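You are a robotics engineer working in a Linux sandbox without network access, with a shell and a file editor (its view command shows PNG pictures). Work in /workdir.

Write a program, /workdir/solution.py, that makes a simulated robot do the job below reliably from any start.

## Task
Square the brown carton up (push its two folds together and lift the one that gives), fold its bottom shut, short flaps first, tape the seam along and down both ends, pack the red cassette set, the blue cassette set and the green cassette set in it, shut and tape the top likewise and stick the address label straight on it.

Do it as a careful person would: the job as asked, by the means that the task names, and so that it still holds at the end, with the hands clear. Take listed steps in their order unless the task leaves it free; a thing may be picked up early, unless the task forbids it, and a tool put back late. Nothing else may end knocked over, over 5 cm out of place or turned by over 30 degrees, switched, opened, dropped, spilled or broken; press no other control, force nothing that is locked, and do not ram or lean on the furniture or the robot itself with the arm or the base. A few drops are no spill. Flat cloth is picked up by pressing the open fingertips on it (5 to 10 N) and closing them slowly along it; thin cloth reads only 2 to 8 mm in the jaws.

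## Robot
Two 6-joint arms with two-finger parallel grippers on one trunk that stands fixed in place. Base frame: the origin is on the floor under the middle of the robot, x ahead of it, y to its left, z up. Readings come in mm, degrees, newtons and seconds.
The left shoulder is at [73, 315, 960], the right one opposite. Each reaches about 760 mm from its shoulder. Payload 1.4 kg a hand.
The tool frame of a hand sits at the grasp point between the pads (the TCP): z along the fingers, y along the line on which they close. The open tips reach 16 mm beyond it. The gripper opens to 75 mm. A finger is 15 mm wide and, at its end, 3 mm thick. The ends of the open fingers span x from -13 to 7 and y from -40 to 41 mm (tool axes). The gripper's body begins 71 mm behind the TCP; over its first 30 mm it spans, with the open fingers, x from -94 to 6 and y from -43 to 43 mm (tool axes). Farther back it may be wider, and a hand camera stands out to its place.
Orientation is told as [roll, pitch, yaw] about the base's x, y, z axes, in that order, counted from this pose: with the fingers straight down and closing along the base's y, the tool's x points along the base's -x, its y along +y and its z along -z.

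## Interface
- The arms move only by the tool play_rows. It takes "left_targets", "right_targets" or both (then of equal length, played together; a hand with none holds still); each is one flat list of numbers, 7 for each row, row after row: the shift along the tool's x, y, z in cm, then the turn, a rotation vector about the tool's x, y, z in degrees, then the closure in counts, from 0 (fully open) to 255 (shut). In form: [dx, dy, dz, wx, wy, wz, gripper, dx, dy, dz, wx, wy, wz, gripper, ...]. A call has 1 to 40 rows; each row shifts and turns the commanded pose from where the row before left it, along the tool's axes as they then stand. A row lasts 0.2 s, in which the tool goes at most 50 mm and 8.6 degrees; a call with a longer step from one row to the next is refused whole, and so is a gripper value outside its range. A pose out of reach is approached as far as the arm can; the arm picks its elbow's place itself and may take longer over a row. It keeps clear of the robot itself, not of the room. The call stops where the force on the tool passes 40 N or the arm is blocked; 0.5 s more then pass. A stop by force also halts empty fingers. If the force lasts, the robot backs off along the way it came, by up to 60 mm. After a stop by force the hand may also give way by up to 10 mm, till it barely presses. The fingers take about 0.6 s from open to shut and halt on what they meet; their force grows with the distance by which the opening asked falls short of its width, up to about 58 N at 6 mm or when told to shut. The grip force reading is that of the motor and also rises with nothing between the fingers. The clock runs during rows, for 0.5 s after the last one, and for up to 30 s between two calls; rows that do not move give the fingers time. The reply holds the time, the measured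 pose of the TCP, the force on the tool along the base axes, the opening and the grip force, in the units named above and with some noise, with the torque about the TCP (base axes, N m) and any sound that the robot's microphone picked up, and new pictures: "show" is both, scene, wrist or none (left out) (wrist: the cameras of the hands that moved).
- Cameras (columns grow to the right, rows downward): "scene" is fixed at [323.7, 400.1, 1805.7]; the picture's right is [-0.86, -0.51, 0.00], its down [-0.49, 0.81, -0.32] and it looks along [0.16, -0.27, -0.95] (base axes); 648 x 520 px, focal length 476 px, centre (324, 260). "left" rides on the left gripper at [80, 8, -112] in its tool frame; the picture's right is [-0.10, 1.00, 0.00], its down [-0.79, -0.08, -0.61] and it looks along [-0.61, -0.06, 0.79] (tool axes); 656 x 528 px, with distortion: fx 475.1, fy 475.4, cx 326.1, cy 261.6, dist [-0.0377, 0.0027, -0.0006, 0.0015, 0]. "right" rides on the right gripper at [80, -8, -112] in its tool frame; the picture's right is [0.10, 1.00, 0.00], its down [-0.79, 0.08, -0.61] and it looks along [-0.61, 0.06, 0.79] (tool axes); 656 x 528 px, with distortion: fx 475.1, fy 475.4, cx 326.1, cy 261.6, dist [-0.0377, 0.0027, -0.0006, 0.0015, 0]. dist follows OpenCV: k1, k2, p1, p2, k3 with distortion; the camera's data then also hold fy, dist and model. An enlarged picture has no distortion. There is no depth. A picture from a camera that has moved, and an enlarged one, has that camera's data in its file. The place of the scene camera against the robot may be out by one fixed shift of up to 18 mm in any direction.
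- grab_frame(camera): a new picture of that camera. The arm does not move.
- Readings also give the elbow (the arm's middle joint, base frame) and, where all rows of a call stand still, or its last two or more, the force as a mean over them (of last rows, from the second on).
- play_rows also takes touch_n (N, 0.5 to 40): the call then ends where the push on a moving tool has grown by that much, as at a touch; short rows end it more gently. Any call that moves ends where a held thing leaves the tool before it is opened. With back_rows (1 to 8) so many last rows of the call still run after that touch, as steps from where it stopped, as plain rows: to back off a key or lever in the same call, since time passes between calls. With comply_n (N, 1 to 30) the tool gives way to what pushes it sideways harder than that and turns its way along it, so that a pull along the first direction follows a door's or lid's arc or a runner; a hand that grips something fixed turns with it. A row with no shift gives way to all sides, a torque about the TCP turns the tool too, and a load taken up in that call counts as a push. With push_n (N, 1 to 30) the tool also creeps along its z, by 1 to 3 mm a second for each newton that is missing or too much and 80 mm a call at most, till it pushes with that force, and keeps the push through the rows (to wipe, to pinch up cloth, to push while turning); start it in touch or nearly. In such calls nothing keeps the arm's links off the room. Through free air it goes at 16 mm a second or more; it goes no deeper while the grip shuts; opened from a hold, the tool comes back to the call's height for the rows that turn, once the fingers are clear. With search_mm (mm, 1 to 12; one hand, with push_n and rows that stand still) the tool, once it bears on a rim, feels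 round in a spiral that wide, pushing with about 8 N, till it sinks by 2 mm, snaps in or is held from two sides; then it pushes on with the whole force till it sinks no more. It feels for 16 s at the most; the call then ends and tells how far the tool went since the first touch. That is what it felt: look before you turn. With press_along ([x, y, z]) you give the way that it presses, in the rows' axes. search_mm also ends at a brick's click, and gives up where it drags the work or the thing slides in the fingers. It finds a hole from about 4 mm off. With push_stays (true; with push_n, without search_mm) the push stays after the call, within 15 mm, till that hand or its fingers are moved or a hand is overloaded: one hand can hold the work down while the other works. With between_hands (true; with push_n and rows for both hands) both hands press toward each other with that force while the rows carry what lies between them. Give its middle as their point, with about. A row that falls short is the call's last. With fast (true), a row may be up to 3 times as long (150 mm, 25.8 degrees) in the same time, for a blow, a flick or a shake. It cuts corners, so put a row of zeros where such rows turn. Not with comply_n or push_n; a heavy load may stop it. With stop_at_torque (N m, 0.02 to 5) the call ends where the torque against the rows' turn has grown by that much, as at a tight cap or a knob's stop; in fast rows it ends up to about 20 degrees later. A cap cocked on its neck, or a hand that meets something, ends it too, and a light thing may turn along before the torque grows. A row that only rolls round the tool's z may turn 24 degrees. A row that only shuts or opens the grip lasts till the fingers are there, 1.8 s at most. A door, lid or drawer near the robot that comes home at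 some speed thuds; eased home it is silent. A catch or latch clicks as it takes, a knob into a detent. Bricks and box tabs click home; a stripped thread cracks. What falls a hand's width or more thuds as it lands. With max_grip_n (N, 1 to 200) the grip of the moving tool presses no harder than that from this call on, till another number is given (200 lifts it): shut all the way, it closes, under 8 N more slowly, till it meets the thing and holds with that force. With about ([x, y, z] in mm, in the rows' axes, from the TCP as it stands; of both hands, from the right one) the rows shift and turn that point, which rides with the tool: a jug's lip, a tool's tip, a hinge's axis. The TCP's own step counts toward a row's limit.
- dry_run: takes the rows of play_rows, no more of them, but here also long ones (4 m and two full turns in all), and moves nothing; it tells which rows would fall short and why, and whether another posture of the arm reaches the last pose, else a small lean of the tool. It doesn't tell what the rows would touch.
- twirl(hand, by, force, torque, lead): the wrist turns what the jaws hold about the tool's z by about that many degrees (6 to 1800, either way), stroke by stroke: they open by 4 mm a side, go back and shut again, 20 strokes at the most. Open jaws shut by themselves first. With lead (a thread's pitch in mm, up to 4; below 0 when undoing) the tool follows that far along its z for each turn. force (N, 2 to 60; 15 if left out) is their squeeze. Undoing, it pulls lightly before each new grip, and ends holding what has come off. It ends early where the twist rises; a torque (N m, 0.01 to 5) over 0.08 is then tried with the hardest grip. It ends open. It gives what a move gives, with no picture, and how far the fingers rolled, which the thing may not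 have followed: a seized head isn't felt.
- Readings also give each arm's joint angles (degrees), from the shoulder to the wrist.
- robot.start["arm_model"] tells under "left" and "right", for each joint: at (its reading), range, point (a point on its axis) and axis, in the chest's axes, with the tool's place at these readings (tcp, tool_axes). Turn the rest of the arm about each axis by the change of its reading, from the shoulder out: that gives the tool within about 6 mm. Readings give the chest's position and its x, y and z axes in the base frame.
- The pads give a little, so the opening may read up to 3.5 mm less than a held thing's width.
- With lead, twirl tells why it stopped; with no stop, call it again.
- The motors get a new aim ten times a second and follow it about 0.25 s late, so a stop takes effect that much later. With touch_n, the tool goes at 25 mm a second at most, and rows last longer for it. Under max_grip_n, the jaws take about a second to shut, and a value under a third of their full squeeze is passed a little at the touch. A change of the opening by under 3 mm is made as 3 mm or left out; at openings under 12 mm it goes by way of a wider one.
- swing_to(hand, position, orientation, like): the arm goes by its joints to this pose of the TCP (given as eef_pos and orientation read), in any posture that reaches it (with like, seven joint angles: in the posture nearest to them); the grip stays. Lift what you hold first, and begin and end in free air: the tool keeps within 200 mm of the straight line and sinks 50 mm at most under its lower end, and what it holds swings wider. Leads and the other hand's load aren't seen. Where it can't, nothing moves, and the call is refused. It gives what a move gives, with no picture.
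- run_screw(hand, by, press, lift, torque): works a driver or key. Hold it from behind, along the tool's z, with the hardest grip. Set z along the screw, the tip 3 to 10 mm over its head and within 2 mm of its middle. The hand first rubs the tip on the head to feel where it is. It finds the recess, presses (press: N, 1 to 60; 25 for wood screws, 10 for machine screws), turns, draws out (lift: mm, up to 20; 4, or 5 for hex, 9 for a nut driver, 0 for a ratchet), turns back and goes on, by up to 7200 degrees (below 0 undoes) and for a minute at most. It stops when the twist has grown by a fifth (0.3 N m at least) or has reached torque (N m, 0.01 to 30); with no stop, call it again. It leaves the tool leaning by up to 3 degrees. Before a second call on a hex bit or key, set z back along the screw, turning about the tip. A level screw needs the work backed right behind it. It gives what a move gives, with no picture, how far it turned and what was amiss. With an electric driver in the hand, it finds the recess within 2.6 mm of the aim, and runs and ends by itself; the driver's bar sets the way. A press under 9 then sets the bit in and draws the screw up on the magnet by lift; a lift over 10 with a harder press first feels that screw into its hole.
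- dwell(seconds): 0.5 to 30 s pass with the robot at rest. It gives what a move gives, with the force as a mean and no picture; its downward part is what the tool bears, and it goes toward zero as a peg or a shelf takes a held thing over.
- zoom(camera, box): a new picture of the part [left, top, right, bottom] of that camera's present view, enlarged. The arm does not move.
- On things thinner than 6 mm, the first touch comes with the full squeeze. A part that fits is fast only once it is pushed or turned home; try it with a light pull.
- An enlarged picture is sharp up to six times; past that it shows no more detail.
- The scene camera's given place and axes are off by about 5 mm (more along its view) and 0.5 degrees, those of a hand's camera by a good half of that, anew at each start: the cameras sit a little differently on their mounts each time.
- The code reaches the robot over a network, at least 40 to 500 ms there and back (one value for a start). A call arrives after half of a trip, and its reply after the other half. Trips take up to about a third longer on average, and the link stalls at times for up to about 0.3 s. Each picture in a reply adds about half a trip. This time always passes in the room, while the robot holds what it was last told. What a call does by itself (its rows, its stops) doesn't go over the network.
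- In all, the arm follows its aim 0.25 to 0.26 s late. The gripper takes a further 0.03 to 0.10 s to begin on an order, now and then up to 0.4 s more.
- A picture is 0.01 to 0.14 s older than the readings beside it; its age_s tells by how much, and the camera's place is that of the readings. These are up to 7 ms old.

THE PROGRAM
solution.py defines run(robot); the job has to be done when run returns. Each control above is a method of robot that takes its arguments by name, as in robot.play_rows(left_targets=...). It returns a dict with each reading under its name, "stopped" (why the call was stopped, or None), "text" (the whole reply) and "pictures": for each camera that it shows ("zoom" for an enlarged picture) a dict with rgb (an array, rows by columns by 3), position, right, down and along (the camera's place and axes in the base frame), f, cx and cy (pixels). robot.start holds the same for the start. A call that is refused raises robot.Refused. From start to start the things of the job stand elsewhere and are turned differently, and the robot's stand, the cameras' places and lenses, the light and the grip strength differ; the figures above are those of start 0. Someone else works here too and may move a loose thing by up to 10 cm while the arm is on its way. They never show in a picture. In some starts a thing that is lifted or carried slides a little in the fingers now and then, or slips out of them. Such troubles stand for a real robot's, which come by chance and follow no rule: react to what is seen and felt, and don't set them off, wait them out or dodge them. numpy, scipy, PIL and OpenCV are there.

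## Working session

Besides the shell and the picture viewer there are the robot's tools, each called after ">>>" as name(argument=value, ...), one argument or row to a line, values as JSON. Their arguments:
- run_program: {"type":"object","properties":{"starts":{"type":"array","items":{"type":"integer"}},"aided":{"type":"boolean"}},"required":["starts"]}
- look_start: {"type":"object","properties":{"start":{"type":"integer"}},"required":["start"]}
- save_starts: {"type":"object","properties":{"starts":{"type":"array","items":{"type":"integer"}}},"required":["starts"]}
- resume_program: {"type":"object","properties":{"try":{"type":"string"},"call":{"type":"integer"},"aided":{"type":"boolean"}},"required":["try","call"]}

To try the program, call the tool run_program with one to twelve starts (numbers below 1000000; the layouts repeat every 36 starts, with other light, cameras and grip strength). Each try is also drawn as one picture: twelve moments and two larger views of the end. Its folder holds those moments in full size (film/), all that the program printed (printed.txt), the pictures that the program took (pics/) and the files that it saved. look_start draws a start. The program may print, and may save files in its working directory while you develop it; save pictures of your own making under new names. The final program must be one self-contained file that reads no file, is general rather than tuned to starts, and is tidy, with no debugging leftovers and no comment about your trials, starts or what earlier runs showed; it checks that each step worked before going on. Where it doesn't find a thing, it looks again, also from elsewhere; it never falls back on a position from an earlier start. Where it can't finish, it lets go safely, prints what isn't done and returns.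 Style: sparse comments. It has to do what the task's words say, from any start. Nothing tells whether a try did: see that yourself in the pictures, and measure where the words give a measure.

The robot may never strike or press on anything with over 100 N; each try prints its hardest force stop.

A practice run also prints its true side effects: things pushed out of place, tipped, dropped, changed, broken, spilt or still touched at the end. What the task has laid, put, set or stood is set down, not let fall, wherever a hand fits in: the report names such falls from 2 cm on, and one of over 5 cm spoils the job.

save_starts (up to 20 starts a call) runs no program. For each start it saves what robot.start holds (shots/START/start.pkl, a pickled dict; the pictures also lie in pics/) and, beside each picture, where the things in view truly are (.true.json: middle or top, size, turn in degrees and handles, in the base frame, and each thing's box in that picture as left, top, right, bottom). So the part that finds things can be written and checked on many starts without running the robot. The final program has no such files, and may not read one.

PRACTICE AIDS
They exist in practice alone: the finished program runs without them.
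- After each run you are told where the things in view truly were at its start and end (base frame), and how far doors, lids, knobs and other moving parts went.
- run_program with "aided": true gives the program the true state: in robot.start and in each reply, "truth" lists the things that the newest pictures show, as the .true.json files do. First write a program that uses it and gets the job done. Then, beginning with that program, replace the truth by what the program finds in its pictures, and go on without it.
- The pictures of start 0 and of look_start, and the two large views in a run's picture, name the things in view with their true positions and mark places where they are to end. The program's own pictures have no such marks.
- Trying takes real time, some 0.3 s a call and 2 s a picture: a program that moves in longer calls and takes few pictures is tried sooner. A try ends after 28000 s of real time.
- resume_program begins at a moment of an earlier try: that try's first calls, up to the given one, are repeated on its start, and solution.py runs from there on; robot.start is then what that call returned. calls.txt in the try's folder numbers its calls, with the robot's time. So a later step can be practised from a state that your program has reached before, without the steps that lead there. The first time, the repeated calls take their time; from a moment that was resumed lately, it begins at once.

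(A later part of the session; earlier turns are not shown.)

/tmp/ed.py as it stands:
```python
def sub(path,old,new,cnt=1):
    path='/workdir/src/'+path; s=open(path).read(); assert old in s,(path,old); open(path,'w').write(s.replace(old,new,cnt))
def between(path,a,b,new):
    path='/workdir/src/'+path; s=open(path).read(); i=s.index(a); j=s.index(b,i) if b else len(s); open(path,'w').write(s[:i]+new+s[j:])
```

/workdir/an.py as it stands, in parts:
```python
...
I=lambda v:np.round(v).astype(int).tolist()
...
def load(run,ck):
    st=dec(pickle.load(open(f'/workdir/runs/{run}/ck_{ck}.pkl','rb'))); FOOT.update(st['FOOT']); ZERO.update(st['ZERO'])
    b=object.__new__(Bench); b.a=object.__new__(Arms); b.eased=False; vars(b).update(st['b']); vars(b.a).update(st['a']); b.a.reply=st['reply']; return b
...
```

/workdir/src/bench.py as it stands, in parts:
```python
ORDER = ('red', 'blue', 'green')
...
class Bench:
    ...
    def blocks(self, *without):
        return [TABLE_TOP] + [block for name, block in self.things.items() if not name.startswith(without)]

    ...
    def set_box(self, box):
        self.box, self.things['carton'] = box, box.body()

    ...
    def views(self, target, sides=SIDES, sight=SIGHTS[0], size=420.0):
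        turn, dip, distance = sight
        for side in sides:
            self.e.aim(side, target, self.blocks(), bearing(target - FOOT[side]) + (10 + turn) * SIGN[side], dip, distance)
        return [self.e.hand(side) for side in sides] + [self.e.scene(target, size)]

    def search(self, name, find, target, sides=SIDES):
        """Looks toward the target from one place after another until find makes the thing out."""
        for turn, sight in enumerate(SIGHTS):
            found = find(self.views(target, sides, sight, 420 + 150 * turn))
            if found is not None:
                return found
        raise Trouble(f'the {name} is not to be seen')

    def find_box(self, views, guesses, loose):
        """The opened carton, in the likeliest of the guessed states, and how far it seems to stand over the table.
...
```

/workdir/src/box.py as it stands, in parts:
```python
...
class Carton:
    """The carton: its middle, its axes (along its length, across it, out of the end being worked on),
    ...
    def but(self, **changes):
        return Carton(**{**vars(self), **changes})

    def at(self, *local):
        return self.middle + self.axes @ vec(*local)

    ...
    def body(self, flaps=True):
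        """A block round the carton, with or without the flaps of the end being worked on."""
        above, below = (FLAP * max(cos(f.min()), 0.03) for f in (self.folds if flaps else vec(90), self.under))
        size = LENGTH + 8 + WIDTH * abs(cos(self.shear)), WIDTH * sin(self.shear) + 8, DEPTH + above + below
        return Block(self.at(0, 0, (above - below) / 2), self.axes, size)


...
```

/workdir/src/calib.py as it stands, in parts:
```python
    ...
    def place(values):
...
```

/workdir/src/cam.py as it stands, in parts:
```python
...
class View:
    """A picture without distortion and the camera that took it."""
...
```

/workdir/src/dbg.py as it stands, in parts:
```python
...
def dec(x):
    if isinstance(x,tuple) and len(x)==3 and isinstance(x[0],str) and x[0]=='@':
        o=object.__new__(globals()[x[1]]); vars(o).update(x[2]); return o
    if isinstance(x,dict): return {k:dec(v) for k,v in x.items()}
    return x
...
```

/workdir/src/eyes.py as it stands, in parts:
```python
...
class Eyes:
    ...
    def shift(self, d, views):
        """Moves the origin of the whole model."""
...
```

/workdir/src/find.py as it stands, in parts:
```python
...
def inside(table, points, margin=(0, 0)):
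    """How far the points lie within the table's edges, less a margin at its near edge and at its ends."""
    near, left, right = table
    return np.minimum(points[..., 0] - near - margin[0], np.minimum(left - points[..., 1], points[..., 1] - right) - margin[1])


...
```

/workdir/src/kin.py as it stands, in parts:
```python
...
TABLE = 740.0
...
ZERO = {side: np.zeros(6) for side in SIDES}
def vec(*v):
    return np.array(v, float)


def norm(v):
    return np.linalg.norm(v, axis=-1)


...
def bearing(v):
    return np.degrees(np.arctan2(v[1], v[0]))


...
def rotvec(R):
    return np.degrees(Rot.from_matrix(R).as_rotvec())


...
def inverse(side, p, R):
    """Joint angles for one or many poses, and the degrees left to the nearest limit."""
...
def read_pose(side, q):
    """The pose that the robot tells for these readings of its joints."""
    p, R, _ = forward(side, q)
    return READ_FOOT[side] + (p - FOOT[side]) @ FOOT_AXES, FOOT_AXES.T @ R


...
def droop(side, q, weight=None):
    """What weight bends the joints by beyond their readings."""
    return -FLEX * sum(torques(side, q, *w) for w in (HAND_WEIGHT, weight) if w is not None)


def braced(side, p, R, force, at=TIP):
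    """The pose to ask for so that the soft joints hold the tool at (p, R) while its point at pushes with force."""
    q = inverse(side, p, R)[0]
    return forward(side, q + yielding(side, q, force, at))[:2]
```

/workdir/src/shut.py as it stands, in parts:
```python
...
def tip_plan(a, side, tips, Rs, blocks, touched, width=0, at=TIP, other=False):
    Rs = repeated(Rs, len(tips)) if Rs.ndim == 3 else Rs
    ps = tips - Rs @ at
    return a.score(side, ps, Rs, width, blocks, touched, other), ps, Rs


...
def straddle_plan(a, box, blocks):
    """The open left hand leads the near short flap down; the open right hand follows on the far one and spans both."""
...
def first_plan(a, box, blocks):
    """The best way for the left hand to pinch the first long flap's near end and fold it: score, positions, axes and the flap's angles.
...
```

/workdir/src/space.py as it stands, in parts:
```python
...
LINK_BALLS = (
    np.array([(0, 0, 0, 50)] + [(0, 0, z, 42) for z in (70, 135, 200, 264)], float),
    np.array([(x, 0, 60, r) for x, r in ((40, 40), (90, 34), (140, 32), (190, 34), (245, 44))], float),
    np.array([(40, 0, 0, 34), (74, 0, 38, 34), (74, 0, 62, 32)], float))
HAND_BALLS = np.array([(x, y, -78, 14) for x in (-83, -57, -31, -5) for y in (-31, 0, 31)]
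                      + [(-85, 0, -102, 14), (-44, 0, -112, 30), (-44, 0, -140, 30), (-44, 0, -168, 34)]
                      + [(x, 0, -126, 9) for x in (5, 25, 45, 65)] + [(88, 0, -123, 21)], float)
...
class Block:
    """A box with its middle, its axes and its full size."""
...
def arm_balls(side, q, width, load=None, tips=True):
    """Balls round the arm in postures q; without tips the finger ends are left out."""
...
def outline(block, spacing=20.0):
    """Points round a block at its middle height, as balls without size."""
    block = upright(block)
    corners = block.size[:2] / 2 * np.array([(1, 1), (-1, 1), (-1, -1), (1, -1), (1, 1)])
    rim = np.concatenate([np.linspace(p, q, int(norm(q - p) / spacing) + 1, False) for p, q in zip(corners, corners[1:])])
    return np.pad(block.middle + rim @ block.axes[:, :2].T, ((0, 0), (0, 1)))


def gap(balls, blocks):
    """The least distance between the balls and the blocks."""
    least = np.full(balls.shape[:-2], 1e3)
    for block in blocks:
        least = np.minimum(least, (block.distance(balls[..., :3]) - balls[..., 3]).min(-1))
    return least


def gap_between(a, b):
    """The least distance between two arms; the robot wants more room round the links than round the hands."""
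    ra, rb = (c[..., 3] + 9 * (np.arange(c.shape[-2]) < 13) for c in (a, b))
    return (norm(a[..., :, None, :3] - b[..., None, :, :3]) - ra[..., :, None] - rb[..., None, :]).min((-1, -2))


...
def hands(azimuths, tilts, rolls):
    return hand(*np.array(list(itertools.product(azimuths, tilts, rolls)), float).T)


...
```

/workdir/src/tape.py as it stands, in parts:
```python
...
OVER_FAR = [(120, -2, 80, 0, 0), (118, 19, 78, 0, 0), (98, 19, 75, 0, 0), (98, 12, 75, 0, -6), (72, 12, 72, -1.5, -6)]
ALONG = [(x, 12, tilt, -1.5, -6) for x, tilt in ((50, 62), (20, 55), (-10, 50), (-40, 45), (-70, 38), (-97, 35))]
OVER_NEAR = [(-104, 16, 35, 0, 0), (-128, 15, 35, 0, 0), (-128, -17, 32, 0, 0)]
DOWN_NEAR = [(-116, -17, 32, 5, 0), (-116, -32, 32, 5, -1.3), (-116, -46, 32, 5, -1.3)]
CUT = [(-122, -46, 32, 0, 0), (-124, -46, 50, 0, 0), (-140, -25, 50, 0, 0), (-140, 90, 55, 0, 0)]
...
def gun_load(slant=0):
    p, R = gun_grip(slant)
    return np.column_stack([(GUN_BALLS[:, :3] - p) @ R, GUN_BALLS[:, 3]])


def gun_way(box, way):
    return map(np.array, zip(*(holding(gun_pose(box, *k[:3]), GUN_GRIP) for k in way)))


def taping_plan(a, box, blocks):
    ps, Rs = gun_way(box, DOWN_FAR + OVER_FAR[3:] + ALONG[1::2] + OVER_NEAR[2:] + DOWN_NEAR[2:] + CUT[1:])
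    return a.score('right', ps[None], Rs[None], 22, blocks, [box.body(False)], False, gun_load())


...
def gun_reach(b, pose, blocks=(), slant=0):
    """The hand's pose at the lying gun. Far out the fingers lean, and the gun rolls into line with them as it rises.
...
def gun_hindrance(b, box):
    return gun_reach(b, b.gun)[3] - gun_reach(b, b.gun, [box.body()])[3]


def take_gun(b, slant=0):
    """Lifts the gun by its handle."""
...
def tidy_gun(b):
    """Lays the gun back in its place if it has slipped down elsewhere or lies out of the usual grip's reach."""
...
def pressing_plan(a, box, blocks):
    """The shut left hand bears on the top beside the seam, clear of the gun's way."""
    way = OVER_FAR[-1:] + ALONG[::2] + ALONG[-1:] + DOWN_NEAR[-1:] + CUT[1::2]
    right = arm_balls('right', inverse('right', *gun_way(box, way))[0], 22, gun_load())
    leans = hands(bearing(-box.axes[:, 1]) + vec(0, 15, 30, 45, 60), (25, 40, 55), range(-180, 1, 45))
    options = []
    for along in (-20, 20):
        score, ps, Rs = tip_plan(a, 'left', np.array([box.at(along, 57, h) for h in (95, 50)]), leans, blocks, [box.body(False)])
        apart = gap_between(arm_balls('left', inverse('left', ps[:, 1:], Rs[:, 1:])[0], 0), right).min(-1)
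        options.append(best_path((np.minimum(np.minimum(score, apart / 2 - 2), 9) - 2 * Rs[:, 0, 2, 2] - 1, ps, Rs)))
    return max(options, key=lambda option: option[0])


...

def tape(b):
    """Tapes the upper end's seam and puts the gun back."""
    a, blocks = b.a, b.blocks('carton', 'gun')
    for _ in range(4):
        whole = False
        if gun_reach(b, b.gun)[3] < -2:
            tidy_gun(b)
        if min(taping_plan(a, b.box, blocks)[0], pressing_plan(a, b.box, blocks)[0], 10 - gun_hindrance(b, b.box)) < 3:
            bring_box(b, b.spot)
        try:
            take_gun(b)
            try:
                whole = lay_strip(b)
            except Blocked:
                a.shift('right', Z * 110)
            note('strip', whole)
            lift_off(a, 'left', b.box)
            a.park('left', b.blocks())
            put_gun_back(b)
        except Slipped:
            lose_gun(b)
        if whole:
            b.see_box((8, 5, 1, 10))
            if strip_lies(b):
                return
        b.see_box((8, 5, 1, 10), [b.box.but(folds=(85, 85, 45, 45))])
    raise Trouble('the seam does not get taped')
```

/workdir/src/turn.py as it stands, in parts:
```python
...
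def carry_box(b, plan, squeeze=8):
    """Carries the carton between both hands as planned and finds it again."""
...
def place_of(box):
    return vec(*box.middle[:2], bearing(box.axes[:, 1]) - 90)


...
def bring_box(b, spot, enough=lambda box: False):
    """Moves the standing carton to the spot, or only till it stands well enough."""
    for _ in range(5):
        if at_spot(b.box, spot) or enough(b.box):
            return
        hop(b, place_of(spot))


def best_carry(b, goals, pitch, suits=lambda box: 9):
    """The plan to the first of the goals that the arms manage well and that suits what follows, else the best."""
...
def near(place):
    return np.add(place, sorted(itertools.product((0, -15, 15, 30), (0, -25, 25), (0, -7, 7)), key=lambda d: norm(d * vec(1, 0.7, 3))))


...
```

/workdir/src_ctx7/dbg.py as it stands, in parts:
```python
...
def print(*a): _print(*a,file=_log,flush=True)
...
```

```bash
cd /workdir && cat > t_meet.py <<'E'
from an import *
import glob,re,os
note=globals()['note']
way=ALONG[-2:]+OVER_NEAR+DOWN_NEAR+CUT
for d in sorted(glob.glob('runs/09[358]_*')):
    run=d[5:]; log=open(d+'/log.txt').read()
    for m in re.finditer(r'>> (\d+) tape the (\w+)\n(.*?)\nstrip (\w+)',log,re.S):
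        ck=int(m[1])-1
        if not os.path.exists(f'{d}/ck_{ck}.pkl') or '\npress ' not in m[3] or 'carry' in m[3]: continue
        b=load(run,ck); box=b.box.but(folds=(90,90,90,90)); blocks=b.blocks('carton','gun')
        score,ps,Rs=pressing_plan(b.a,box,blocks)
        L=arm_balls('left',inverse('left',*braced('left',ps[1],Rs[1],-Z*13))[0],0); L0=arm_balls('left',inverse('left',ps[1],Rs[1])[0],0)
        Rr=arm_balls('right',inverse('right',*gun_way(box,way))[0],22)
        g=gap_between(L[None],Rr); g0=gap_between(L0[None],Rr)
        k=g.argmin(); D=norm(L[:,None,:3]-Rr[k][None,:,:3])-L[:,None,3]-Rr[k][None,:,3]
        tail=m[3].split('\npress ')[1]; meet=re.search(r'would meet the other arm; short by ([\d.]+)',tail); n=len(re.findall('slip \[',tail[:meet.start()])) if meet else ''
        if meet or g.min()<30: print(run,m[2],I(place_of(box)),'score %.1f'%score,'logged',tail.split()[0],'braced',I(g),'nom',int(g0.min()),np.unravel_index(D.argmin(),D.shape),'MEET' if meet else '',n,m[4])
print([len(x) for x in LINK_BALLS],len(HAND_BALLS))
E
OMP_NUM_THREADS=1 python3 t_meet.py 2>&1 | sed 's/np.int64//g' | cut -c1-220; sed -n 1,9p src/space.py; grep -n "def gap_between" -A6 src/space.py
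```

```text
/workdir/t_meet.py:16: SyntaxWarning: invalid escape sequence '\['
  tail=m[3].split('\npress ')[1]; meet=re.search(r'would meet the other arm; short by ([\d.]+)',tail); n=len(re.findall('slip \[',tail[:meet.start()])) if meet else ''
093_start146 top [483, 10, -37] score 9.1 logged 9.4 braced [71, 49, 43, 28, 39, 47, 52, 59, 56, 64, 52, 56] nom 28 ((2), (43))   True
093_start152 top [484, 53, -32] score 9.1 logged 9.1 braced [71, 47, 42, 29, 34, 44, 50, 57, 52, 64, 49, 57] nom 29 ((2), (43))   True
093_start153 bottom [455, -5, -39] score 7.4 logged 7.9 braced [67, 56, 49, 33, 33, 42, 48, 49, 44, 75, 56, 46] nom 33 ((2), (43)) MEET 7 True
093_start153 top [496, 16, -43] score 3.5 logged 4.5 braced [52, 30, 23, 5, 19, 28, 36, 42, 37, 51, 32, 38] nom 6 ((2), (15)) MEET 7 True
095_start157 top [486, -44, -42] score 9.1 logged 9.3 braced [74, 55, 52, 43, 44, 52, 57, 64, 61, 69, 57, 70] nom 43 ((2), (43)) MEET 8 True
095_start161 top [484, 40, -33] score 9.5 logged 9.5 braced [71, 47, 42, 30, 35, 44, 49, 55, 51, 65, 49, 57] nom 30 ((2), (43))   True
095_start163 top [485, -26, -42] score 8.3 logged 8.5 braced [65, 47, 41, 26, 39, 47, 54, 61, 56, 66, 44, 41] nom 26 ((2), (43)) MEET 7 True
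098_start172 top [446, -23, -52] score -2.2 logged -2.4 braced [38, 13, 6, -13, 3, 13, 20, 24, 21, 35, 14, 9] nom -11 ((2), (15)) MEET 2 False
098_start173 bottom [443, -71, -48] score 8.3 logged 7.7 braced [67, 42, 36, 21, 28, 37, 42, 47, 43, 61, 45, 48] nom 21 ((3), (43)) MEET 7 True
098_start173 top [441, -108, -59] score 1.1 logged 1.1 braced [42, 22, 14, -1, 11, 20, 27, 36, 31, 40, 18, 26] nom 0 ((3), (43)) MEET 4 False
098_start174 top [439, -26, -52] score -2.1 logged -3.5 braced [40, 13, 6, -11, 5, 12, 20, 26, 21, 34, 15, 28] nom -9 ((2), (15)) MEET 2 False
[5, 5, 3] 21
# Balls (x, y, z, radius) that cover the arm's links, the hand and one finger.
LINK_BALLS = (
    np.array([(0, 0, 0, 50)] + [(0, 0, z, 42) for z in (70, 135, 200, 264)], float),
    np.array([(x, 0, 60, r) for x, r in ((40, 40), (90, 34), (140, 32), (190, 34), (245, 44))], float),
    np.array([(40, 0, 0, 34), (74, 0, 38, 34), (74, 0, 62, 32)], float))
HAND_BALLS = np.array([(x, y, -78, 14) for x in (-83, -57, -31, -5) for y in (-31, 0, 31)]
                      + [(-85, 0, -102, 14), (-44, 0, -112, 30), (-44, 0, -140, 30), (-44, 0, -168, 34)]
                      + [(x, 0, -126, 9) for x in (5, 25, 45, 65)] + [(88, 0, -123, 21)], float)
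FINGER_BALLS = np.array([(1, 1, 12, 4), (2, 2, -3, 4), (-16, 2, -3, 4), (0, 5, -25, 6), (-16, 5, -25, 6),
72:def gap_between(a, b):
73-    """The least distance between two arms; the robot wants more room round the links than round the hands."""
74-    ra, rb = (c[..., 3] + 9 * (np.arange(c.shape[-2]) < 13) for c in (a, b))
75-    return (norm(a[..., :, None, :3] - b[..., None, :, :3]) - ra[..., :, None] - rb[..., None, :]).min((-1, -2))
76-
77-
78-TABLE_TOP = Block((600, 0, TABLE - 50), 0, (1200, 2400, 100))
```

```bash
cd /workdir && cat > t_press.py <<'E'
from an import *
def pp(a, box, blocks, along, az):
    way = OVER_FAR[-1:] + ALONG[::2] + ALONG[-1:] + OVER_NEAR[1:2] + DOWN_NEAR[-1:] + CUT[1::2]
    right = arm_balls('right', inverse('right', *gun_way(box, way))[0], 22, gun_load())
    leans = hands(bearing(-box.axes[:, 1]) + vec(*az), (25, 40, 55), range(-180, 1, 45))
    score, ps, Rs = tip_plan(a, 'left', np.array([box.at(along, 57, h) for h in (95, 50)]), leans, blocks, [box.body(False)])
    apart = gap_between(arm_balls('left', inverse('left', ps[:, 1:], Rs[:, 1:])[0], 0), right).min(-1)
    s=np.minimum(score,apart/2-2); k=s.argmax(); z=Rs[k,0][:,2]@box.axes
    return '%5.1f(az%d,l%d)'%(s[k],bearing(z)+90,np.degrees(np.arccos(-z[2])))
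b=load('098_start172',11); blocks=b.blocks('carton','gun')
for pl in ((446,-23,-52),(441,-108,-59),(496,16,-43),(485,-26,-42),(483,10,-37),(440,-70,-50)):
  for h in (50,119):
    box=Carton((*pl[:2],TABLE+h),pl[2],under=[90 if h==50 else 0]*4).but(folds=(90,)*4)
    print(pl,h,[pp(b.a,box,blocks,al,(-15,0,15,30,45,60,75)) for al in (-80,-60,-20,20,60)])
for run in ('098_start172','098_start174','098_start173'):
    b=load(run,10); a, blocks = b.a, b.blocks('carton', *ORDER)
    print(run,I(b.gun),I(b.label),I(b.things['leaflet'].middle))
    for pl in ((440,-30,-50),(485,-50,-40),(470,-30,-40),(485,10,-35),(455,-10,-40),(470,30,-35),(455,10,-35),(440,-10,-40),(440,10,-35),(425,-30,-40),(470,50,-25)):
        box=Carton((*pl[:2],TABLE+50),pl[2],under=[90]*4)
        rim = outline(Block((*box.middle[:2], TABLE + 30), box.axes, box.body().size))
        print('  ',pl,'room',int(min(inside(b.table, rim).min() - 10, gap(rim, blocks[1:]) - 25)),*['%s %.1f'%kv for kv in dict(hind=9-gun_hindrance(b,box),tape=taping_plan(a,box,b.blocks('carton','gun',*ORDER))[0],first=first_plan(a,box,blocks)[0]+4,strad=straddle_plan(a,box,blocks)[0]+1,press=pressing_plan(a,box,blocks)[0]+1).items()])
E
OMP_NUM_THREADS=1 python3 t_press.py 2>&1 | cut -c1-200
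```

```text
(446, -23, -52) 50 ['  1.8(az59,l54)', ' -1.3(az59,l54)', ' -6.2(az59,l54)', '-10.8(az59,l54)', '-12.6(az74,l54)']
(446, -23, -52) 119 ['  3.7(az59,l40)', ' -0.5(az59,l40)', ' -6.5(az59,l54)', '-14.4(az59,l54)', '-18.9(az74,l54)']
(441, -108, -59) 50 ['  5.1(az44,l40)', '  2.1(az44,l40)', ' -6.2(az60,l54)', '-11.5(az60,l40)', '-11.4(az75,l54)']
(441, -108, -59) 119 ['  8.8(az60,l54)', '  2.5(az60,l54)', ' -2.0(az60,l54)', '-11.8(az75,l54)', '-16.9(az45,l54)']
(496, 16, -43) 50 ['  5.0(az45,l40)', '  3.1(az45,l40)', ' -6.2(az60,l54)', ' -8.8(az60,l54)', '-11.4(az75,l54)']
(496, 16, -43) 119 ['  6.1(az60,l54)', '  2.1(az60,l54)', ' -6.3(az60,l54)', ' -9.6(az75,l54)', '-15.2(az75,l54)']
(485, -26, -42) 50 [' 11.3(az45,l54)', '  9.4(az45,l54)', '  3.7(az45,l40)', ' -1.0(az29,l54)', ' -7.1(az45,l54)']
(485, -26, -42) 119 [' 11.8(az60,l54)', ' 11.0(az60,l54)', '  1.7(az60,l54)', ' -3.3(az29,l54)', ' -7.4(az45,l54)']
(483, 10, -37) 50 [' 11.6(az44,l54)', '  8.3(az44,l54)', '  4.7(az59,l54)', '  0.7(az59,l54)', ' -3.9(az59,l54)']
(483, 10, -37) 119 [' 11.8(az59,l54)', ' 11.0(az59,l54)', '  1.2(az59,l54)', ' -1.3(az29,l54)', ' -3.8(az44,l54)']
(440, -70, -50) 50 [' 11.9(az45,l54)', '  9.5(az45,l40)', '  0.9(az45,l40)', ' -3.8(az29,l54)', '-10.1(az75,l54)']
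(440, -70, -50) 119 [' 11.8(az60,l54)', '  9.8(az60,l54)', ' -0.9(az60,l54)', ' -4.4(az29,l54)', '-11.0(az45,l54)']
098_start172 [487, -339, -81] [278, -343, -75] [706, 31, 831]
   (440, -30, -50) room 3 hind 9.0 tape 5.7 first 8.0 strad 9.7 press 3.4
   (485, -50, -40) room -38 hind 8.0 tape -3.5 first 9.5 strad 9.7 press 10.5
   (470, -30, -40) room -25 hind 9.0 tape 6.4 first 9.2 strad 9.7 press 10.5
   (485, 10, -35) room -37 hind 9.0 tape -8.8 first 9.2 strad 9.7 press 10.5
   (455, -10, -40) room -11 hind 9.0 tape 6.0 first 8.0 strad 9.7 press 10.5
   (470, 30, -35) room -24 hind 9.0 tape 1.1 first 8.0 strad 9.7 press 10.1
   (455, 10, -35) room -11 hind 9.0 tape -0.7 first 8.0 strad 9.7 press 10.5
   (440, -10, -40) room 1 hind 9.0 tape -3.0 first 8.0 strad 9.7 press 10.5
   (440, 10, -35) room 1 hind 9.0 tape -4.1 first 8.0 strad 9.7 press 10.5
   (425, -30, -40) room 7 hind 9.0 tape -11.8 first 7.6 strad 9.7 press 10.5
   (470, 50, -25) room -22 hind 9.0 tape -9.5 first 8.0 strad 9.7 press 10.5
098_start174 [468, -350, -100] [264, -270, -93] [721, 9, 831]
   (440, -30, -50) room 8 hind 9.0 tape 5.7 first 8.0 strad 9.7 press 3.2
   (485, -50, -40) room -24 hind 4.0 tape 7.1 first 9.2 strad 9.7 press 10.5
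   (470, -30, -40) room -11 hind 9.0 tape 13.9 first 9.2 strad 9.7 press 10.5
   (485, 10, -35) room -24 hind 9.0 tape 1.6 first 9.1 strad 9.7 press 10.5
   (455, -10, -40) room 1 hind 9.0 tape 6.0 first 8.0 strad 9.7 press 10.5
   (470, 30, -35) room -11 hind 9.0 tape 8.2 first 8.0 strad 9.7 press 10.1
   (455, 10, -35) room 1 hind 9.0 tape -0.7 first 8.0 strad 9.7 press 10.5
   (440, -10, -40) room 14 hind 9.0 tape -3.0 first 8.0 strad 9.7 press 10.5
   (440, 10, -35) room 14 hind 9.0 tape -4.4 first 8.0 strad 9.7 press 10.5
   (425, -30, -40) room 11 hind 9.0 tape -11.8 first 7.6 strad 9.7 press 10.5
   (470, 50, -25) room -9 hind 9.0 tape -0.4 first 8.0 strad 9.7 press 10.5
098_start173 [536, -401, -62] [297, -294, -102] [719, 14, 831]
   (440, -30, -50) room 14 hind 9.0 tape 5.7 first 8.0 strad 9.7 press 3.8
   (485, -50, -40) room -27 hind 9.0 tape 4.1 first 9.5 strad 9.7 press 10.5
   (470, -30, -40) room -14 hind 9.0 tape 13.9 first 9.2 strad 9.7 press 10.5
   (485, 10, -35) room -26 hind 9.0 tape -1.0 first 9.2 strad 9.7 press 10.5
   (455, -10, -40) room 0 hind 9.0 tape 6.0 first 8.0 strad 9.7 press 10.5
   (470, 30, -35) room -12 hind 9.0 tape 8.2 first 8.0 strad 9.7 press 10.1
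   (455, 10, -35) room 0 hind 9.0 tape -0.7 first 8.0 strad 9.7 press 10.5
   (440, -10, -40) room 12 hind 9.0 tape -3.0 first 8.0 strad 9.7 press 10.2
   (440, 10, -35) room 12 hind 9.0 tape -5.3 first 8.0 strad 9.7 press 10.5
   (425, -30, -40) room 24 hind 9.0 tape -11.8 first 7.9 strad 9.7 press 10.5
   (470, 50, -25) room -10 hind 9.0 tape -1.1 first 8.0 strad 9.7 press 10.5
```

```bash
cd /workdir && grep -n "def at_spot" -A4 src/*.py | cut -c1-200; grep -n "def first_good" -A16 src/space.py | cut -d- -f2-; for s in 172 174 177; do echo "== $s"; awk '/^>>/{s=$2} /^STOP/ && s!=12 {print "["s"] "p; print "["s"] "$0} {p=$0}' runs/098_start$s/log.txt | cut -c1-220; done; grep checkpoint runs/098_start17[47]/log.txt | cut -d' ' -f3,7 | tr '\n' ';'
```

```text
src/erect.py:166:def at_spot(box, spot):
src/erect.py-167-    return norm((box.middle - spot.middle)[:2]) < 14 and box.axes[:, 0] @ spot.axes[:, 0] > cos(6)
== 172
[3] moved? [-1.6  0.2 -1.   0.5] 99.6 2270
[3] STOP 354.5 stopped in row 2 (left hand): the force on the tool passed its limit at 45 N (the readings are from after the stop); the commanded pose is now the measured one
== 174
[3] moved? [ 0.3 -1.1 -0.5 -0. ] 99.3 1440
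[3] STOP 419.4 stopped in row 22 (right hand): the force on the tool passed its limit at 40 N (the readings are from after the stop); the commanded pose is now the measured one
== 177
0 138.4;1 138.4;2 297.5;3 433.0;4 474.5;5 510.1;6 580.3;7 703.2;8 703.2;9 787.3;10 985.8;11 1093.2;12 1317.3;13 1446.3;14 1446.3;0 181.7;1 181.7;2 310.4;3 470.3;4 520.3;5 564.5;6 645.3;7 787.5;8 787.5;9 918.9;10 1113.5;11 1230.4;12 1368.2;13 1695.2;14 1695.2;
```

```bash
cd /workdir && awk '/^>> 3/{f=1} /^>> 6/{f=0} f' runs/098_start174/log.txt | cut -c1-190 | head -70
```

```text
>> 3 open the carton
bring [459.5 132.6 -90.6] [460. 135. -90.] True 1
part 8.2 [ 0.51  0.49 -0.71] [ 0.72 -0.01 -0.69]
moved? [-0.8  1.  -1.7 -0.7] 93.0 2290
ledge 1.7 5.3 2.7 [   0.1 -107.8    4.3]
under 1.8 [337.2  -9.2   4.9] [  -3.  -109.7    3.3]
  #222 lifted (l (-14 -1 -14) (-1 0 8) 74.3) (r (-1 -1 0) (0 0 -1) 0.0)
  seen [467.3  68.5 746.1] -90.3 2 [0. 0. 0. 0.] | W 2.0  ([481.5  69.  746.5]) ((-90.0 0))
bring [467.7 138.5 -90.3] [460. 135. -90.] True 1
push 13.0 ([-0.   -0.31 -0.95] [ 0.21 -0.   -0.98])
moved? [ 0.3 -1.1 -0.5 -0. ] 99.3 1440
STOP 419.4 stopped in row 22 (right hand): the force on the tool passed its limit at 40 N (the readings are from after the stop); the commanded pose is now the measured one
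  #257 over (l (0 0 0) (4 3 4) 0.0) (r (0 0 0) (2 0 0) 0.0)
resync right [ 0.5  0.3 -1.3  3.1  1.7 -0.4]
  seen [477.3  84.  808.9] -90.3 68.6 [0. 0. 0. 0.] | W 67.5 Bt:-1 Lt:1 ([492.   85.5 808.5]) ((-90.0 0))
== checkpoint 3 call 267 t 433.0 cpu 94.7
>> 4 stand it up
stand 10.0 left [384.9  58.9 885.2] [ 0.78 -0.5  -0.37]
moved? [ 1.1 -1.  -0.6 -0.2] 91.8 1580
  #274 pinched (l (0 4 -5) (0 0 0) 3.0) (r (-1 1 0) (0 0 0) 0.0)
  #275 turned (l (2 1 4) (0 2 0) 2.8) (r (-1 1 0) (0 -1 0) 0.0)
  lift 2.0 (93.6)
  seen [400.4 -29.6 859. ] -20.1 56.7 [-0.7 -0.3  0.3 -1.8] | W 57.3 Bb:-1 Ft:2 ([415. -29. 859.]) ((-20.0 90))
== checkpoint 4 call 288 t 474.5 cpu 96.8
>> 5 square it
square 10.1 56.7 140.0 (left right) [455. -50. -15.]
moved? [ 1.5  0.2 -0.4  0.1] 87.5 1920
  #296 pinched (l (1 2 2) (0 0 1) 2.8) (r (4 0 0) (0 0 2) 2.8)
  #298 sheared (l (2 1 3) (-2 1 1) 2.8) (r (6 0 0) (-2 -1 -2) 2.8)
  lift 0.3 (89.8)
  seen [452.7 -51.7 859. ] -15.3 89.8 [-0.79  0.61 -0.28  0.03] | W 89.6 Lb:-2 Ft:1 ([467. -51. 859.]) ((-15.0 90))
== checkpoint 5 call 306 t 510.1 cpu 100.3
```

```bash
cd /workdir && awk '/^>> 13/{f=1} f' runs/098_start177/log.txt | cut -c1-190 | head -50; grep -n "def first_good" -A16 src/*.py | cut -d- -f3- | head -20; sed -n 1,239p src/label.py | grep -n "def stick_label" -A40 | cut -d- -f2-
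```

```text
>> 13 stick the label on
label grip (81 30 -1 5) -10.8
label grip (81 30 1 5) -5.1
ease 1 [10.6 12.8  8.3 15.  15.  15. ] [ 203.7 -260.   813.5] [-0.24 -0.03 -0.97]
  #661 push (l (1 1 -1) (0 0 0) 0.0) (r (52 12 -14) (-11 -4 1) 0.0)
  #661 push tip [ 230.8 -262.4  812.5]  [ 52.   11.6 -14.5] 0.0
label [ 243.7 -205.   -83.4] [ 252.6 -209.7  -77.6]
ease -1 [ -7.9 -11.9   4.2   2.   -1.8  12.1] [ 199.7 -174.1  812.3] [-0.42  0.15 -0.9 ]
  #684 push (l (1 1 -1) (0 0 0) 0.0) (r (35 11 -17) (-5 -1 8) 0.0)
  #684 push tip [ 225.6 -167.6  815.1]  [ 34.6  10.8 -17.1] 0.0
resync right [ 1.6  0.3  0.5 -1.2  1.3  2.1]
label [ 243.7 -205.   -83.4] [ 252.8 -207.1  -78.6]
ease -1 [-6.4 -9.9  4.9  3.7  0.2 13.1] [ 200.5 -170.6  812.3] [-0.41  0.16 -0.9 ]
  #708 push (l (1 1 -1) (0 0 0) 0.0) (r (36 13 -17) (-5 -2 8) 0.0)
  #708 push tip [ 226.5 -167.3  815.2]  [ 35.6  13.1 -17.2] 0.0
label [ 243.7 -205.   -83.4] [ 254.2 -206.4  -78.9]
ease -1 [-4.9 -8.3  6.   5.2  1.9 14.2] [ 200.  -170.2  813. ] [-0.29  0.2  -0.94]
  #731 push (l (1 1 -1) (0 0 0) 0.0) (r (38 12 -17) (-1 0 21) 0.0)
  #731 push tip [ 240.4 -162.4  814.7]  [ 38.   11.7 -16.7] 0.0
label [ 243.7 -205.   -83.4] [ 258.3 -205.   -82. ]
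label grip (81 30 -1 5) -1.5
label grip (81 30 1 5) 5.4
best 3
carry 7.6 [493.  -28.5 790. ] [467.7   3.8 789.2] ([ 0.08 -0.77 -0.63] [ 0.34  0.46 -0.82])
moved? [ 1.5 -1.  -2.3  0.1] 84.1 1950
span [-2.  72.7 23.3] [  4.2 -72.1  24.9]
  #745 squeezed (l (-12 -8 7) (6 6 0) 48.1) (r (13 13 14) (-3 -5 2) 0.0)
span 144.9 145.2
  #746 half (l (-5 -8 7) (4 6 -1) 48.1) (r (-2 16 9) (1 -7 2) 0.0)
span 144.9 145.6
  #747 carried (l (0 -9 9) (-1 6 1) 48.1) (r (-7 16 7) (2 -6 3) 0.0)
  lift 1.7 (83.7 14.0)
  seen [472.    0.2 789.2] 4.5 89.8 [89.7 89.9 88.2 92.2] | W 89.5 Bb:90 Fb:90 Lb:90 Bt:90 Ft:90 Lt:90 Rt:90 ([479.5   4.5 790. ]) ((5.0 90))
label grip (81 30 1 5) 6
label [ 258.3 -205.   -82. ] [ 257.8 -203.7  -81.8] (((267.0 -203.0 815.0) -81.0))
  #764 open tip [ 233.4 -203.8  815.7]  [-0.22 -0.39 -0.54] 75.1
  #765 raised tip [ 250.6 -202.1  834.3]  [0.31 0.45 0.82] 75.1
  #766 pinched tip [ 229.  -203.2  839.8]  [-7.8 -2.7 -4.6] 0.3
  #767 peeled tip [ 273.1 -198.4  944.8]  [-2.3 -0.4  0.5] 0.3
lay 8.0 [442.7 -26.2 940.8] [ 0.64  0.55 -0.53]
  lift -1.7 (73.2)
in hand [-1.1  1.1  0.3  0.6 -0.7 -1.1] 70.6 [488.4 -21.4 902.3] (((490.0 -17.0 899.0) -85.0 49))
  #780 hover tip [451.8 -20.1 931.8]  [ 1.6 -0.   1.4] 0.3
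  #781 down tip [433.2 -21.8 853.8]  [-0.5  0.1 -5.6] 0.3
  #783 laid tip [373.2 -26.4 885.8]  [-0.3  0.3 -1.6] 10.5
resync right [ 0.4 -1.1  2.5 -1.6 -0.3 -0.4]
  lift -1.6 (83.3)
label lies [474.7 -26.4 -86.2] (475.0 -24.5 -85.7) 100.0 [472.7  -0.8 789.2] 4.0 (((482.0 -22.0 840.0) -86.0 0))
== checkpoint 13 call 795 t 1695.2 cpu 149.5
>> 14 lay the gun back
src/motion.py:43:def first_good(options, tests, enough):
    """The first option that scores enough in all the tests, else the one that does best; and its score."""
    chosen, best = None, -np.inf
    for option in options:
        score = enough
        for test in tests:
            if score > best:
                score = min(score, test(option))
        if score > best:
            chosen, best = option, score
        if best >= enough:
            break
    return chosen, best


def parked(side):
    return forward(side, vec(-40, -5, 88, 75, 90, 0))[:2]
227:def stick_label(b):
    a = b.a
    if b.label_laid is None:
        if b.label_held is None:
            b.label_held = peel_label(b)
        lay_label(b)
    press_label(b, b.label_laid)
    a.park('right', b.blocks())
    askew = label_askew(b, b.label_laid)
    if askew is None and label_stays(b):
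        b.label_laid = None
    if askew is None or askew > 8:
        raise Trouble('the label does not lie straight on the carton')
```

```bash
cd /workdir && python3 - <<'E'
from ed import *
sub('tape.py', "way = OVER_FAR[-1:] + ALONG[::2] + ALONG[-1:] + DOWN_NEAR[-1:] + CUT[1::2]", "way = OVER_FAR[-1:] + ALONG[::2] + ALONG[-1:] + OVER_NEAR[1:2] + DOWN_NEAR[-1:] + CUT[1::2]")
sub('tape.py', "    for along in (-20, 20):\n", "    for along, enough in ((-58, 9), (-78, 7)):\n")
sub('tape.py', "np.minimum(np.minimum(score, apart / 2 - 2), 9) - 2", "np.minimum(np.minimum(score, apart / 2 - 2), enough) - 2")
between('tape.py', "def tape(b):", "        try:\n            take_gun(b)\n", '''def taping_score(b, box):
    blocks = b.blocks('carton', 'gun')
    return min(taping_plan(b.a, box, blocks)[0], pressing_plan(b.a, box, blocks)[0], 10 - gun_hindrance(b, box))


def tape(b):
    """Tapes the upper end's seam and puts the gun back."""
    a, cramped = b.a, False
    for _ in range(4):
        if gun_reach(b, b.gun)[3] < -2:
            tidy_gun(b)
        if taping_score(b, b.box) < 3:
            bring_box(b, b.spot)
        if cramped or taping_score(b, b.box) < -1:
            carry_box(b, best_carry(b, near(place_of(b.box) + 9 * Z), 0, lambda box: taping_score(b, box) - 2))
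        whole = cramped = False
''')
sub('tape.py', "                a.shift('right', Z * 110)\n", "                cramped = True\n                a.shift('right', Z * 110)\n")
E
cat ed.py; grep -n "def tape(b)" -A32 src/tape.py | cut -d- -f2-; sed -n 1,75p src/eyes.py
```

```text
def sub(path,old,new,cnt=1):
    path='/workdir/src/'+path; s=open(path).read(); assert old in s,(path,old); open(path,'w').write(s.replace(old,new,cnt))
def between(path,a,b,new):
    path='/workdir/src/'+path; s=open(path).read(); i=s.index(a); j=s.index(b,i) if b else len(s); open(path,'w').write(s[:i]+new+s[j:])
316:def tape(b):
    """Tapes the upper end's seam and puts the gun back."""
    a, cramped = b.a, False
    for _ in range(4):
        if gun_reach(b, b.gun)[3] < -2:
            tidy_gun(b)
        if taping_score(b, b.box) < 3:
            bring_box(b, b.spot)
        if cramped or taping_score(b, b.box) < -1:
            carry_box(b, best_carry(b, near(place_of(b.box) + 9 * Z), 0, lambda box: taping_score(b, box) - 2))
        whole = cramped = False
        try:
            take_gun(b)
            try:
                whole = lay_strip(b)
            except Blocked:
                cramped = True
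                a.shift('right', Z * 110)
            note('strip', whole)
            lift_off(a, 'left', b.box)
            a.park('left', b.blocks())
            put_gun_back(b)
        except Slipped:
            lose_gun(b)
        if whole:
            b.see_box((8, 5, 1, 10))
            if strip_lies(b):
                return
        b.see_box((8, 5, 1, 10), [b.box.but(folds=(85, 85, 45, 45))])
    raise Trouble('the seam does not get taped')
UNKNOWN = Block((600, 0, TABLE), 0, (1200, 2400, 190))
TABLE_SIGHTS = (340, 40, 45, 510), (520, 130, 20, 550), (520, 480, -15, 550), (330, 380, -10, 450)


def looking(side, target, azimuth, dip, distance, roll):
    """The hand's poses for which its camera, sighting that way, has the target in the free part of its picture."""
    s = -SIGN[side]
    mount = Rot.from_matrix(np.column_stack([vec(-0.1 * s, 1, 0), vec(-0.79, -0.08 * s, -0.61), vec(-0.61, -0.06 * s, 0.79)]))
    sight = rot(Z, azimuth) @ rot(Y, dip) @ np.column_stack([Y, Z, X])
    R = sight @ rot(Z, roll) @ rot(X, -12) @ mount.as_matrix().T
    return target - sight[..., 2] * distance[..., None] - R @ vec(80, 8 * s, -112), R


class Eyes:
    """Takes pictures and puts their cameras where they truly are."""

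    def __init__(self, arms):
        self.a, self.robot = arms, arms.robot
        self.error = {source: np.zeros(6) for source in ('scene', *SIDES)}
        self.white = dict.fromkeys(self.error, vec(150, 145, 130))
        self.whole = self.scene()

    def view(self, source, picture):
        view, a = View(picture, source), self.a
        p, R = (np.zeros(3), np.eye(3)) if source == 'scene' else a.told(source)
        view.mount = (view.p - p) @ R, R.T @ view.R
        view.arms = {s: (a.joints(s) - ZERO[s], a.opening(s), a.load[s]) for s in SIDES}
        return self.place(view)

    def place(self, view):
        error, source = self.error[view.source], view.source
        p, R = (np.zeros(3), np.eye(3)) if source == 'scene' else forward(source, view.arms[source][0] + ZERO[source])[:2]
        view.p, view.R = p + R @ (view.mount[0] + error[:3]), R @ view.mount[1] @ from_rotvec(error[3:])
        view.reset(self.white[source])
        for side, (q, width, load) in view.arms.items():
            for i, balls in enumerate(arm_solids(side, q + ZERO[side], width, load)):
                if side != source or i not in (1, 2, 4, 5):
                    view.hide(balls)
        return view

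    def hand(self, side):
        self.a.reply = self.robot.dwell(seconds=0.5)
        return self.view(side, self.robot.grab_frame(camera=side)['pictures'][side])

    def scene(self, middle=None, size=420.0):
        """The fixed camera's picture, enlarged round middle."""
        if middle is None:
            return self.view('scene', self.robot.grab_frame(camera='scene')['pictures']['scene'])
        whole = self.whole
        full = vec(*whole.rgb.shape[1::-1])
        half = full / 2 * np.clip(size * whole.K[0, 0] / norm(middle - whole.p) / full[1], 1 / 6, 0.99)
        centre = np.clip(whole.project(middle), half, full - half)
        box = [int(v) for v in (*(centre - half), *(centre + half))]
        return self.view('scene', self.robot.zoom(camera='scene', box=box)['pictures']['zoom'])

    def aim(self, side, target, blocks, azimuth, dip, distance, roll=0.0):
        """Brings a hand's camera to bear on the target, as nearly that way as the arm can."""
        a, sight = self.a, Block((self.whole.p + target) / 2, frame(target - self.whole.p, X), (150, 150, norm(target - self.whole.p)))
        for far in distance * vec(1, 0.85, 0.7):
            noise = a.random.normal(size=(500, 4)) * np.linspace(0, 1.6, 500)[:, None]
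            p, R = looking(side, target, *(vec(azimuth, dip, far, roll) + noise * (25, 12, 0.08 * far, 60)).T)
            good = np.flatnonzero(a.score(side, p[:, None], R[:, None], a.width(side), blocks, load=a.load[side]) > 11)
            hides = gap(arm_balls(side, inverse(side, p[good], R[good])[0], 0), [sight]) < 0
            for i in good[np.argsort(norm(noise[good]) + 0.8 * hides)][:4]:
                try:
                    return a.travel(side, p[i], R[i], blocks)
                except Trouble:
                    continue
        return None

    def look(self, side, *sight, **options):
        self.aim(side, *sight, **options)
        return self.hand(side)

    def survey(self):
```

```bash
cd /workdir && SPY=0 ./mk3.sh 14 - && grep -n "def joints" -A14 src/motion.py | cut -d- -f2- | head -24; grep -n "class View" -A16 src/cam.py | cut -d- -f2-; cat > t_re.py <<'E'
from an import *
import glob,os,json
from PIL import Image
def pictures(run):
    d='runs/'+run
    pics=sorted((f for f in glob.glob(d+'/pics/*.png') if not os.path.basename(f).startswith('000')),key=lambda f:int(os.path.basename(f).split('_')[0]))
    takes=[int(l.split()[0]) for l in open(d+'/calls.txt') if l.split()[-1] in ('zoom','grab_frame')]
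    return dict(zip(takes,pics))
def picture(f):
    p=json.load(open(f[:-4]+'.json')); p['rgb']=np.array(Image.open(f).convert('RGB')); return p
def mounts(run):
    out={}
    with open(f'runs/{run}/views.pkl','rb') as f:
        while len(out)<3:
            v=pickle.load(f); out[v['source']]=v['mount']
    return out
def eyes(run,ck):
    st=dec(pickle.load(open(f'runs/{run}/ck_{ck}.pkl','rb'))); e=object.__new__(Eyes); vars(e).update(st['e']); return e
def trio(e,M,P,calls,widths=(36,0)):
    vs=[View(picture(P[c]),s) for c,s in zip(calls,('left','right','scene'))]; arms={}
    for v,w in zip(vs[:2],widths):
        s=v.source; R=v.R@M[s][1].T; p=v.p-R@M[s][0]
        def res(q):
            pp,RR=read_pose(s,q)[:2]; return np.r_[pp-p,rotvec(RR@R.T)*3]
        q=least_squares(res,inverse(s,p,R)[0]).x
        arms[s]=(q+droop(s,q+ZERO[s],None),w,None); v.mount=M[s]
    vs[2].mount=vs[2].p,vs[2].R
    for v in vs: v.arms=arms; e.place(v)
    return vs
if __name__=='__main__':
    b=load('098_start173',5); e=eyes('098_start173',5); M=mounts('098_start173'); P=pictures('097_start173')
    b.set_box(Carton((485,-50,859),-40).but(folds=(85,85,39,44)))
    states = (85, 85, 39, 44), (85, 85, 30, 0), (55, 55, 10, 10), (15, 15, 0, 0)
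    for calls in ((320,322,323),(327,329,330),(353,355,356)):
        vs=trio(e,M,P,calls); t=time.time()
        r=b.find_box(vs,[b.box]+[b.box.but(folds=f) for f in states],(10,5,4,12))
        print(calls,time.time()-t,r and (I(place_of(r[0])),I(r[0].folds),r[0].shear))
E
OMP_NUM_THREADS=1 python3 t_re.py 2>&1 | tail -12 | cut -c1-220
```

```text
94:    def joints(self, side):
        """The true angles of the joints."""
        q = read_joints(side, *self.told(side)) + ZERO[side]
        return q + droop(side, q, self.weight[side])

    def pose(self, side):
        return forward(side, self.joints(side))[:2]

    def opening(self, side):
        return self.reply[side + '_opening']

    def force(self, side):
        return np.array(self.reply.get(side + '_mean force', self.reply[side + '_wrist_force']))

    def borne(self, side, p, R, *closure):
11:class View:
    """A picture without distortion and the camera that took it."""

    def __init__(self, picture, source):
        self.source, self.rgb = source, np.ascontiguousarray(picture['rgb'])
        self.K = np.array([[picture['f'], 0, picture['cx'] - 0.5],
                           [0, picture.get('fy', picture['f']), picture['cy'] - 0.5], [0, 0, 1]])
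        if picture.get('dist') is not None:
            self.rgb = cv2.undistort(self.rgb, self.K, np.array(picture['dist'], float))
        self.p = np.array(picture['position'], float)
        self.R = Rot.from_matrix(np.column_stack([picture[k] for k in ('right', 'down', 'along')])).as_matrix()

    def reset(self, white):
        self.free = np.pad(np.ones(np.subtract(self.rgb.shape[:2], 8), np.float32), 4)
        self.white, self.masks = white, {}

    def project(self, points):
  lift -0.8 (30.2 30.2 28.7 26.6 29.0 30.2 35.8 30.2 35.8 32.7 39.8 29.7 40.2 36.3 43.4)
(320, 322, 323) 9.479827880859375 None
  lift 0.7 (21.9 21.9 28.4 32.4 32.4 18.0 20.5 18.0 20.5 17.3 19.7 13.5 17.0 20.7 16.4)
(327, 329, 330) 9.055031776428223 None
  lift 1.9 (21.2 21.2 26.2 25.1 25.4 23.3 36.4 23.3 36.4 37.0 23.5 33.7 18.5 42.8 21.2)
(353, 355, 356) 9.733506441116333 None
```

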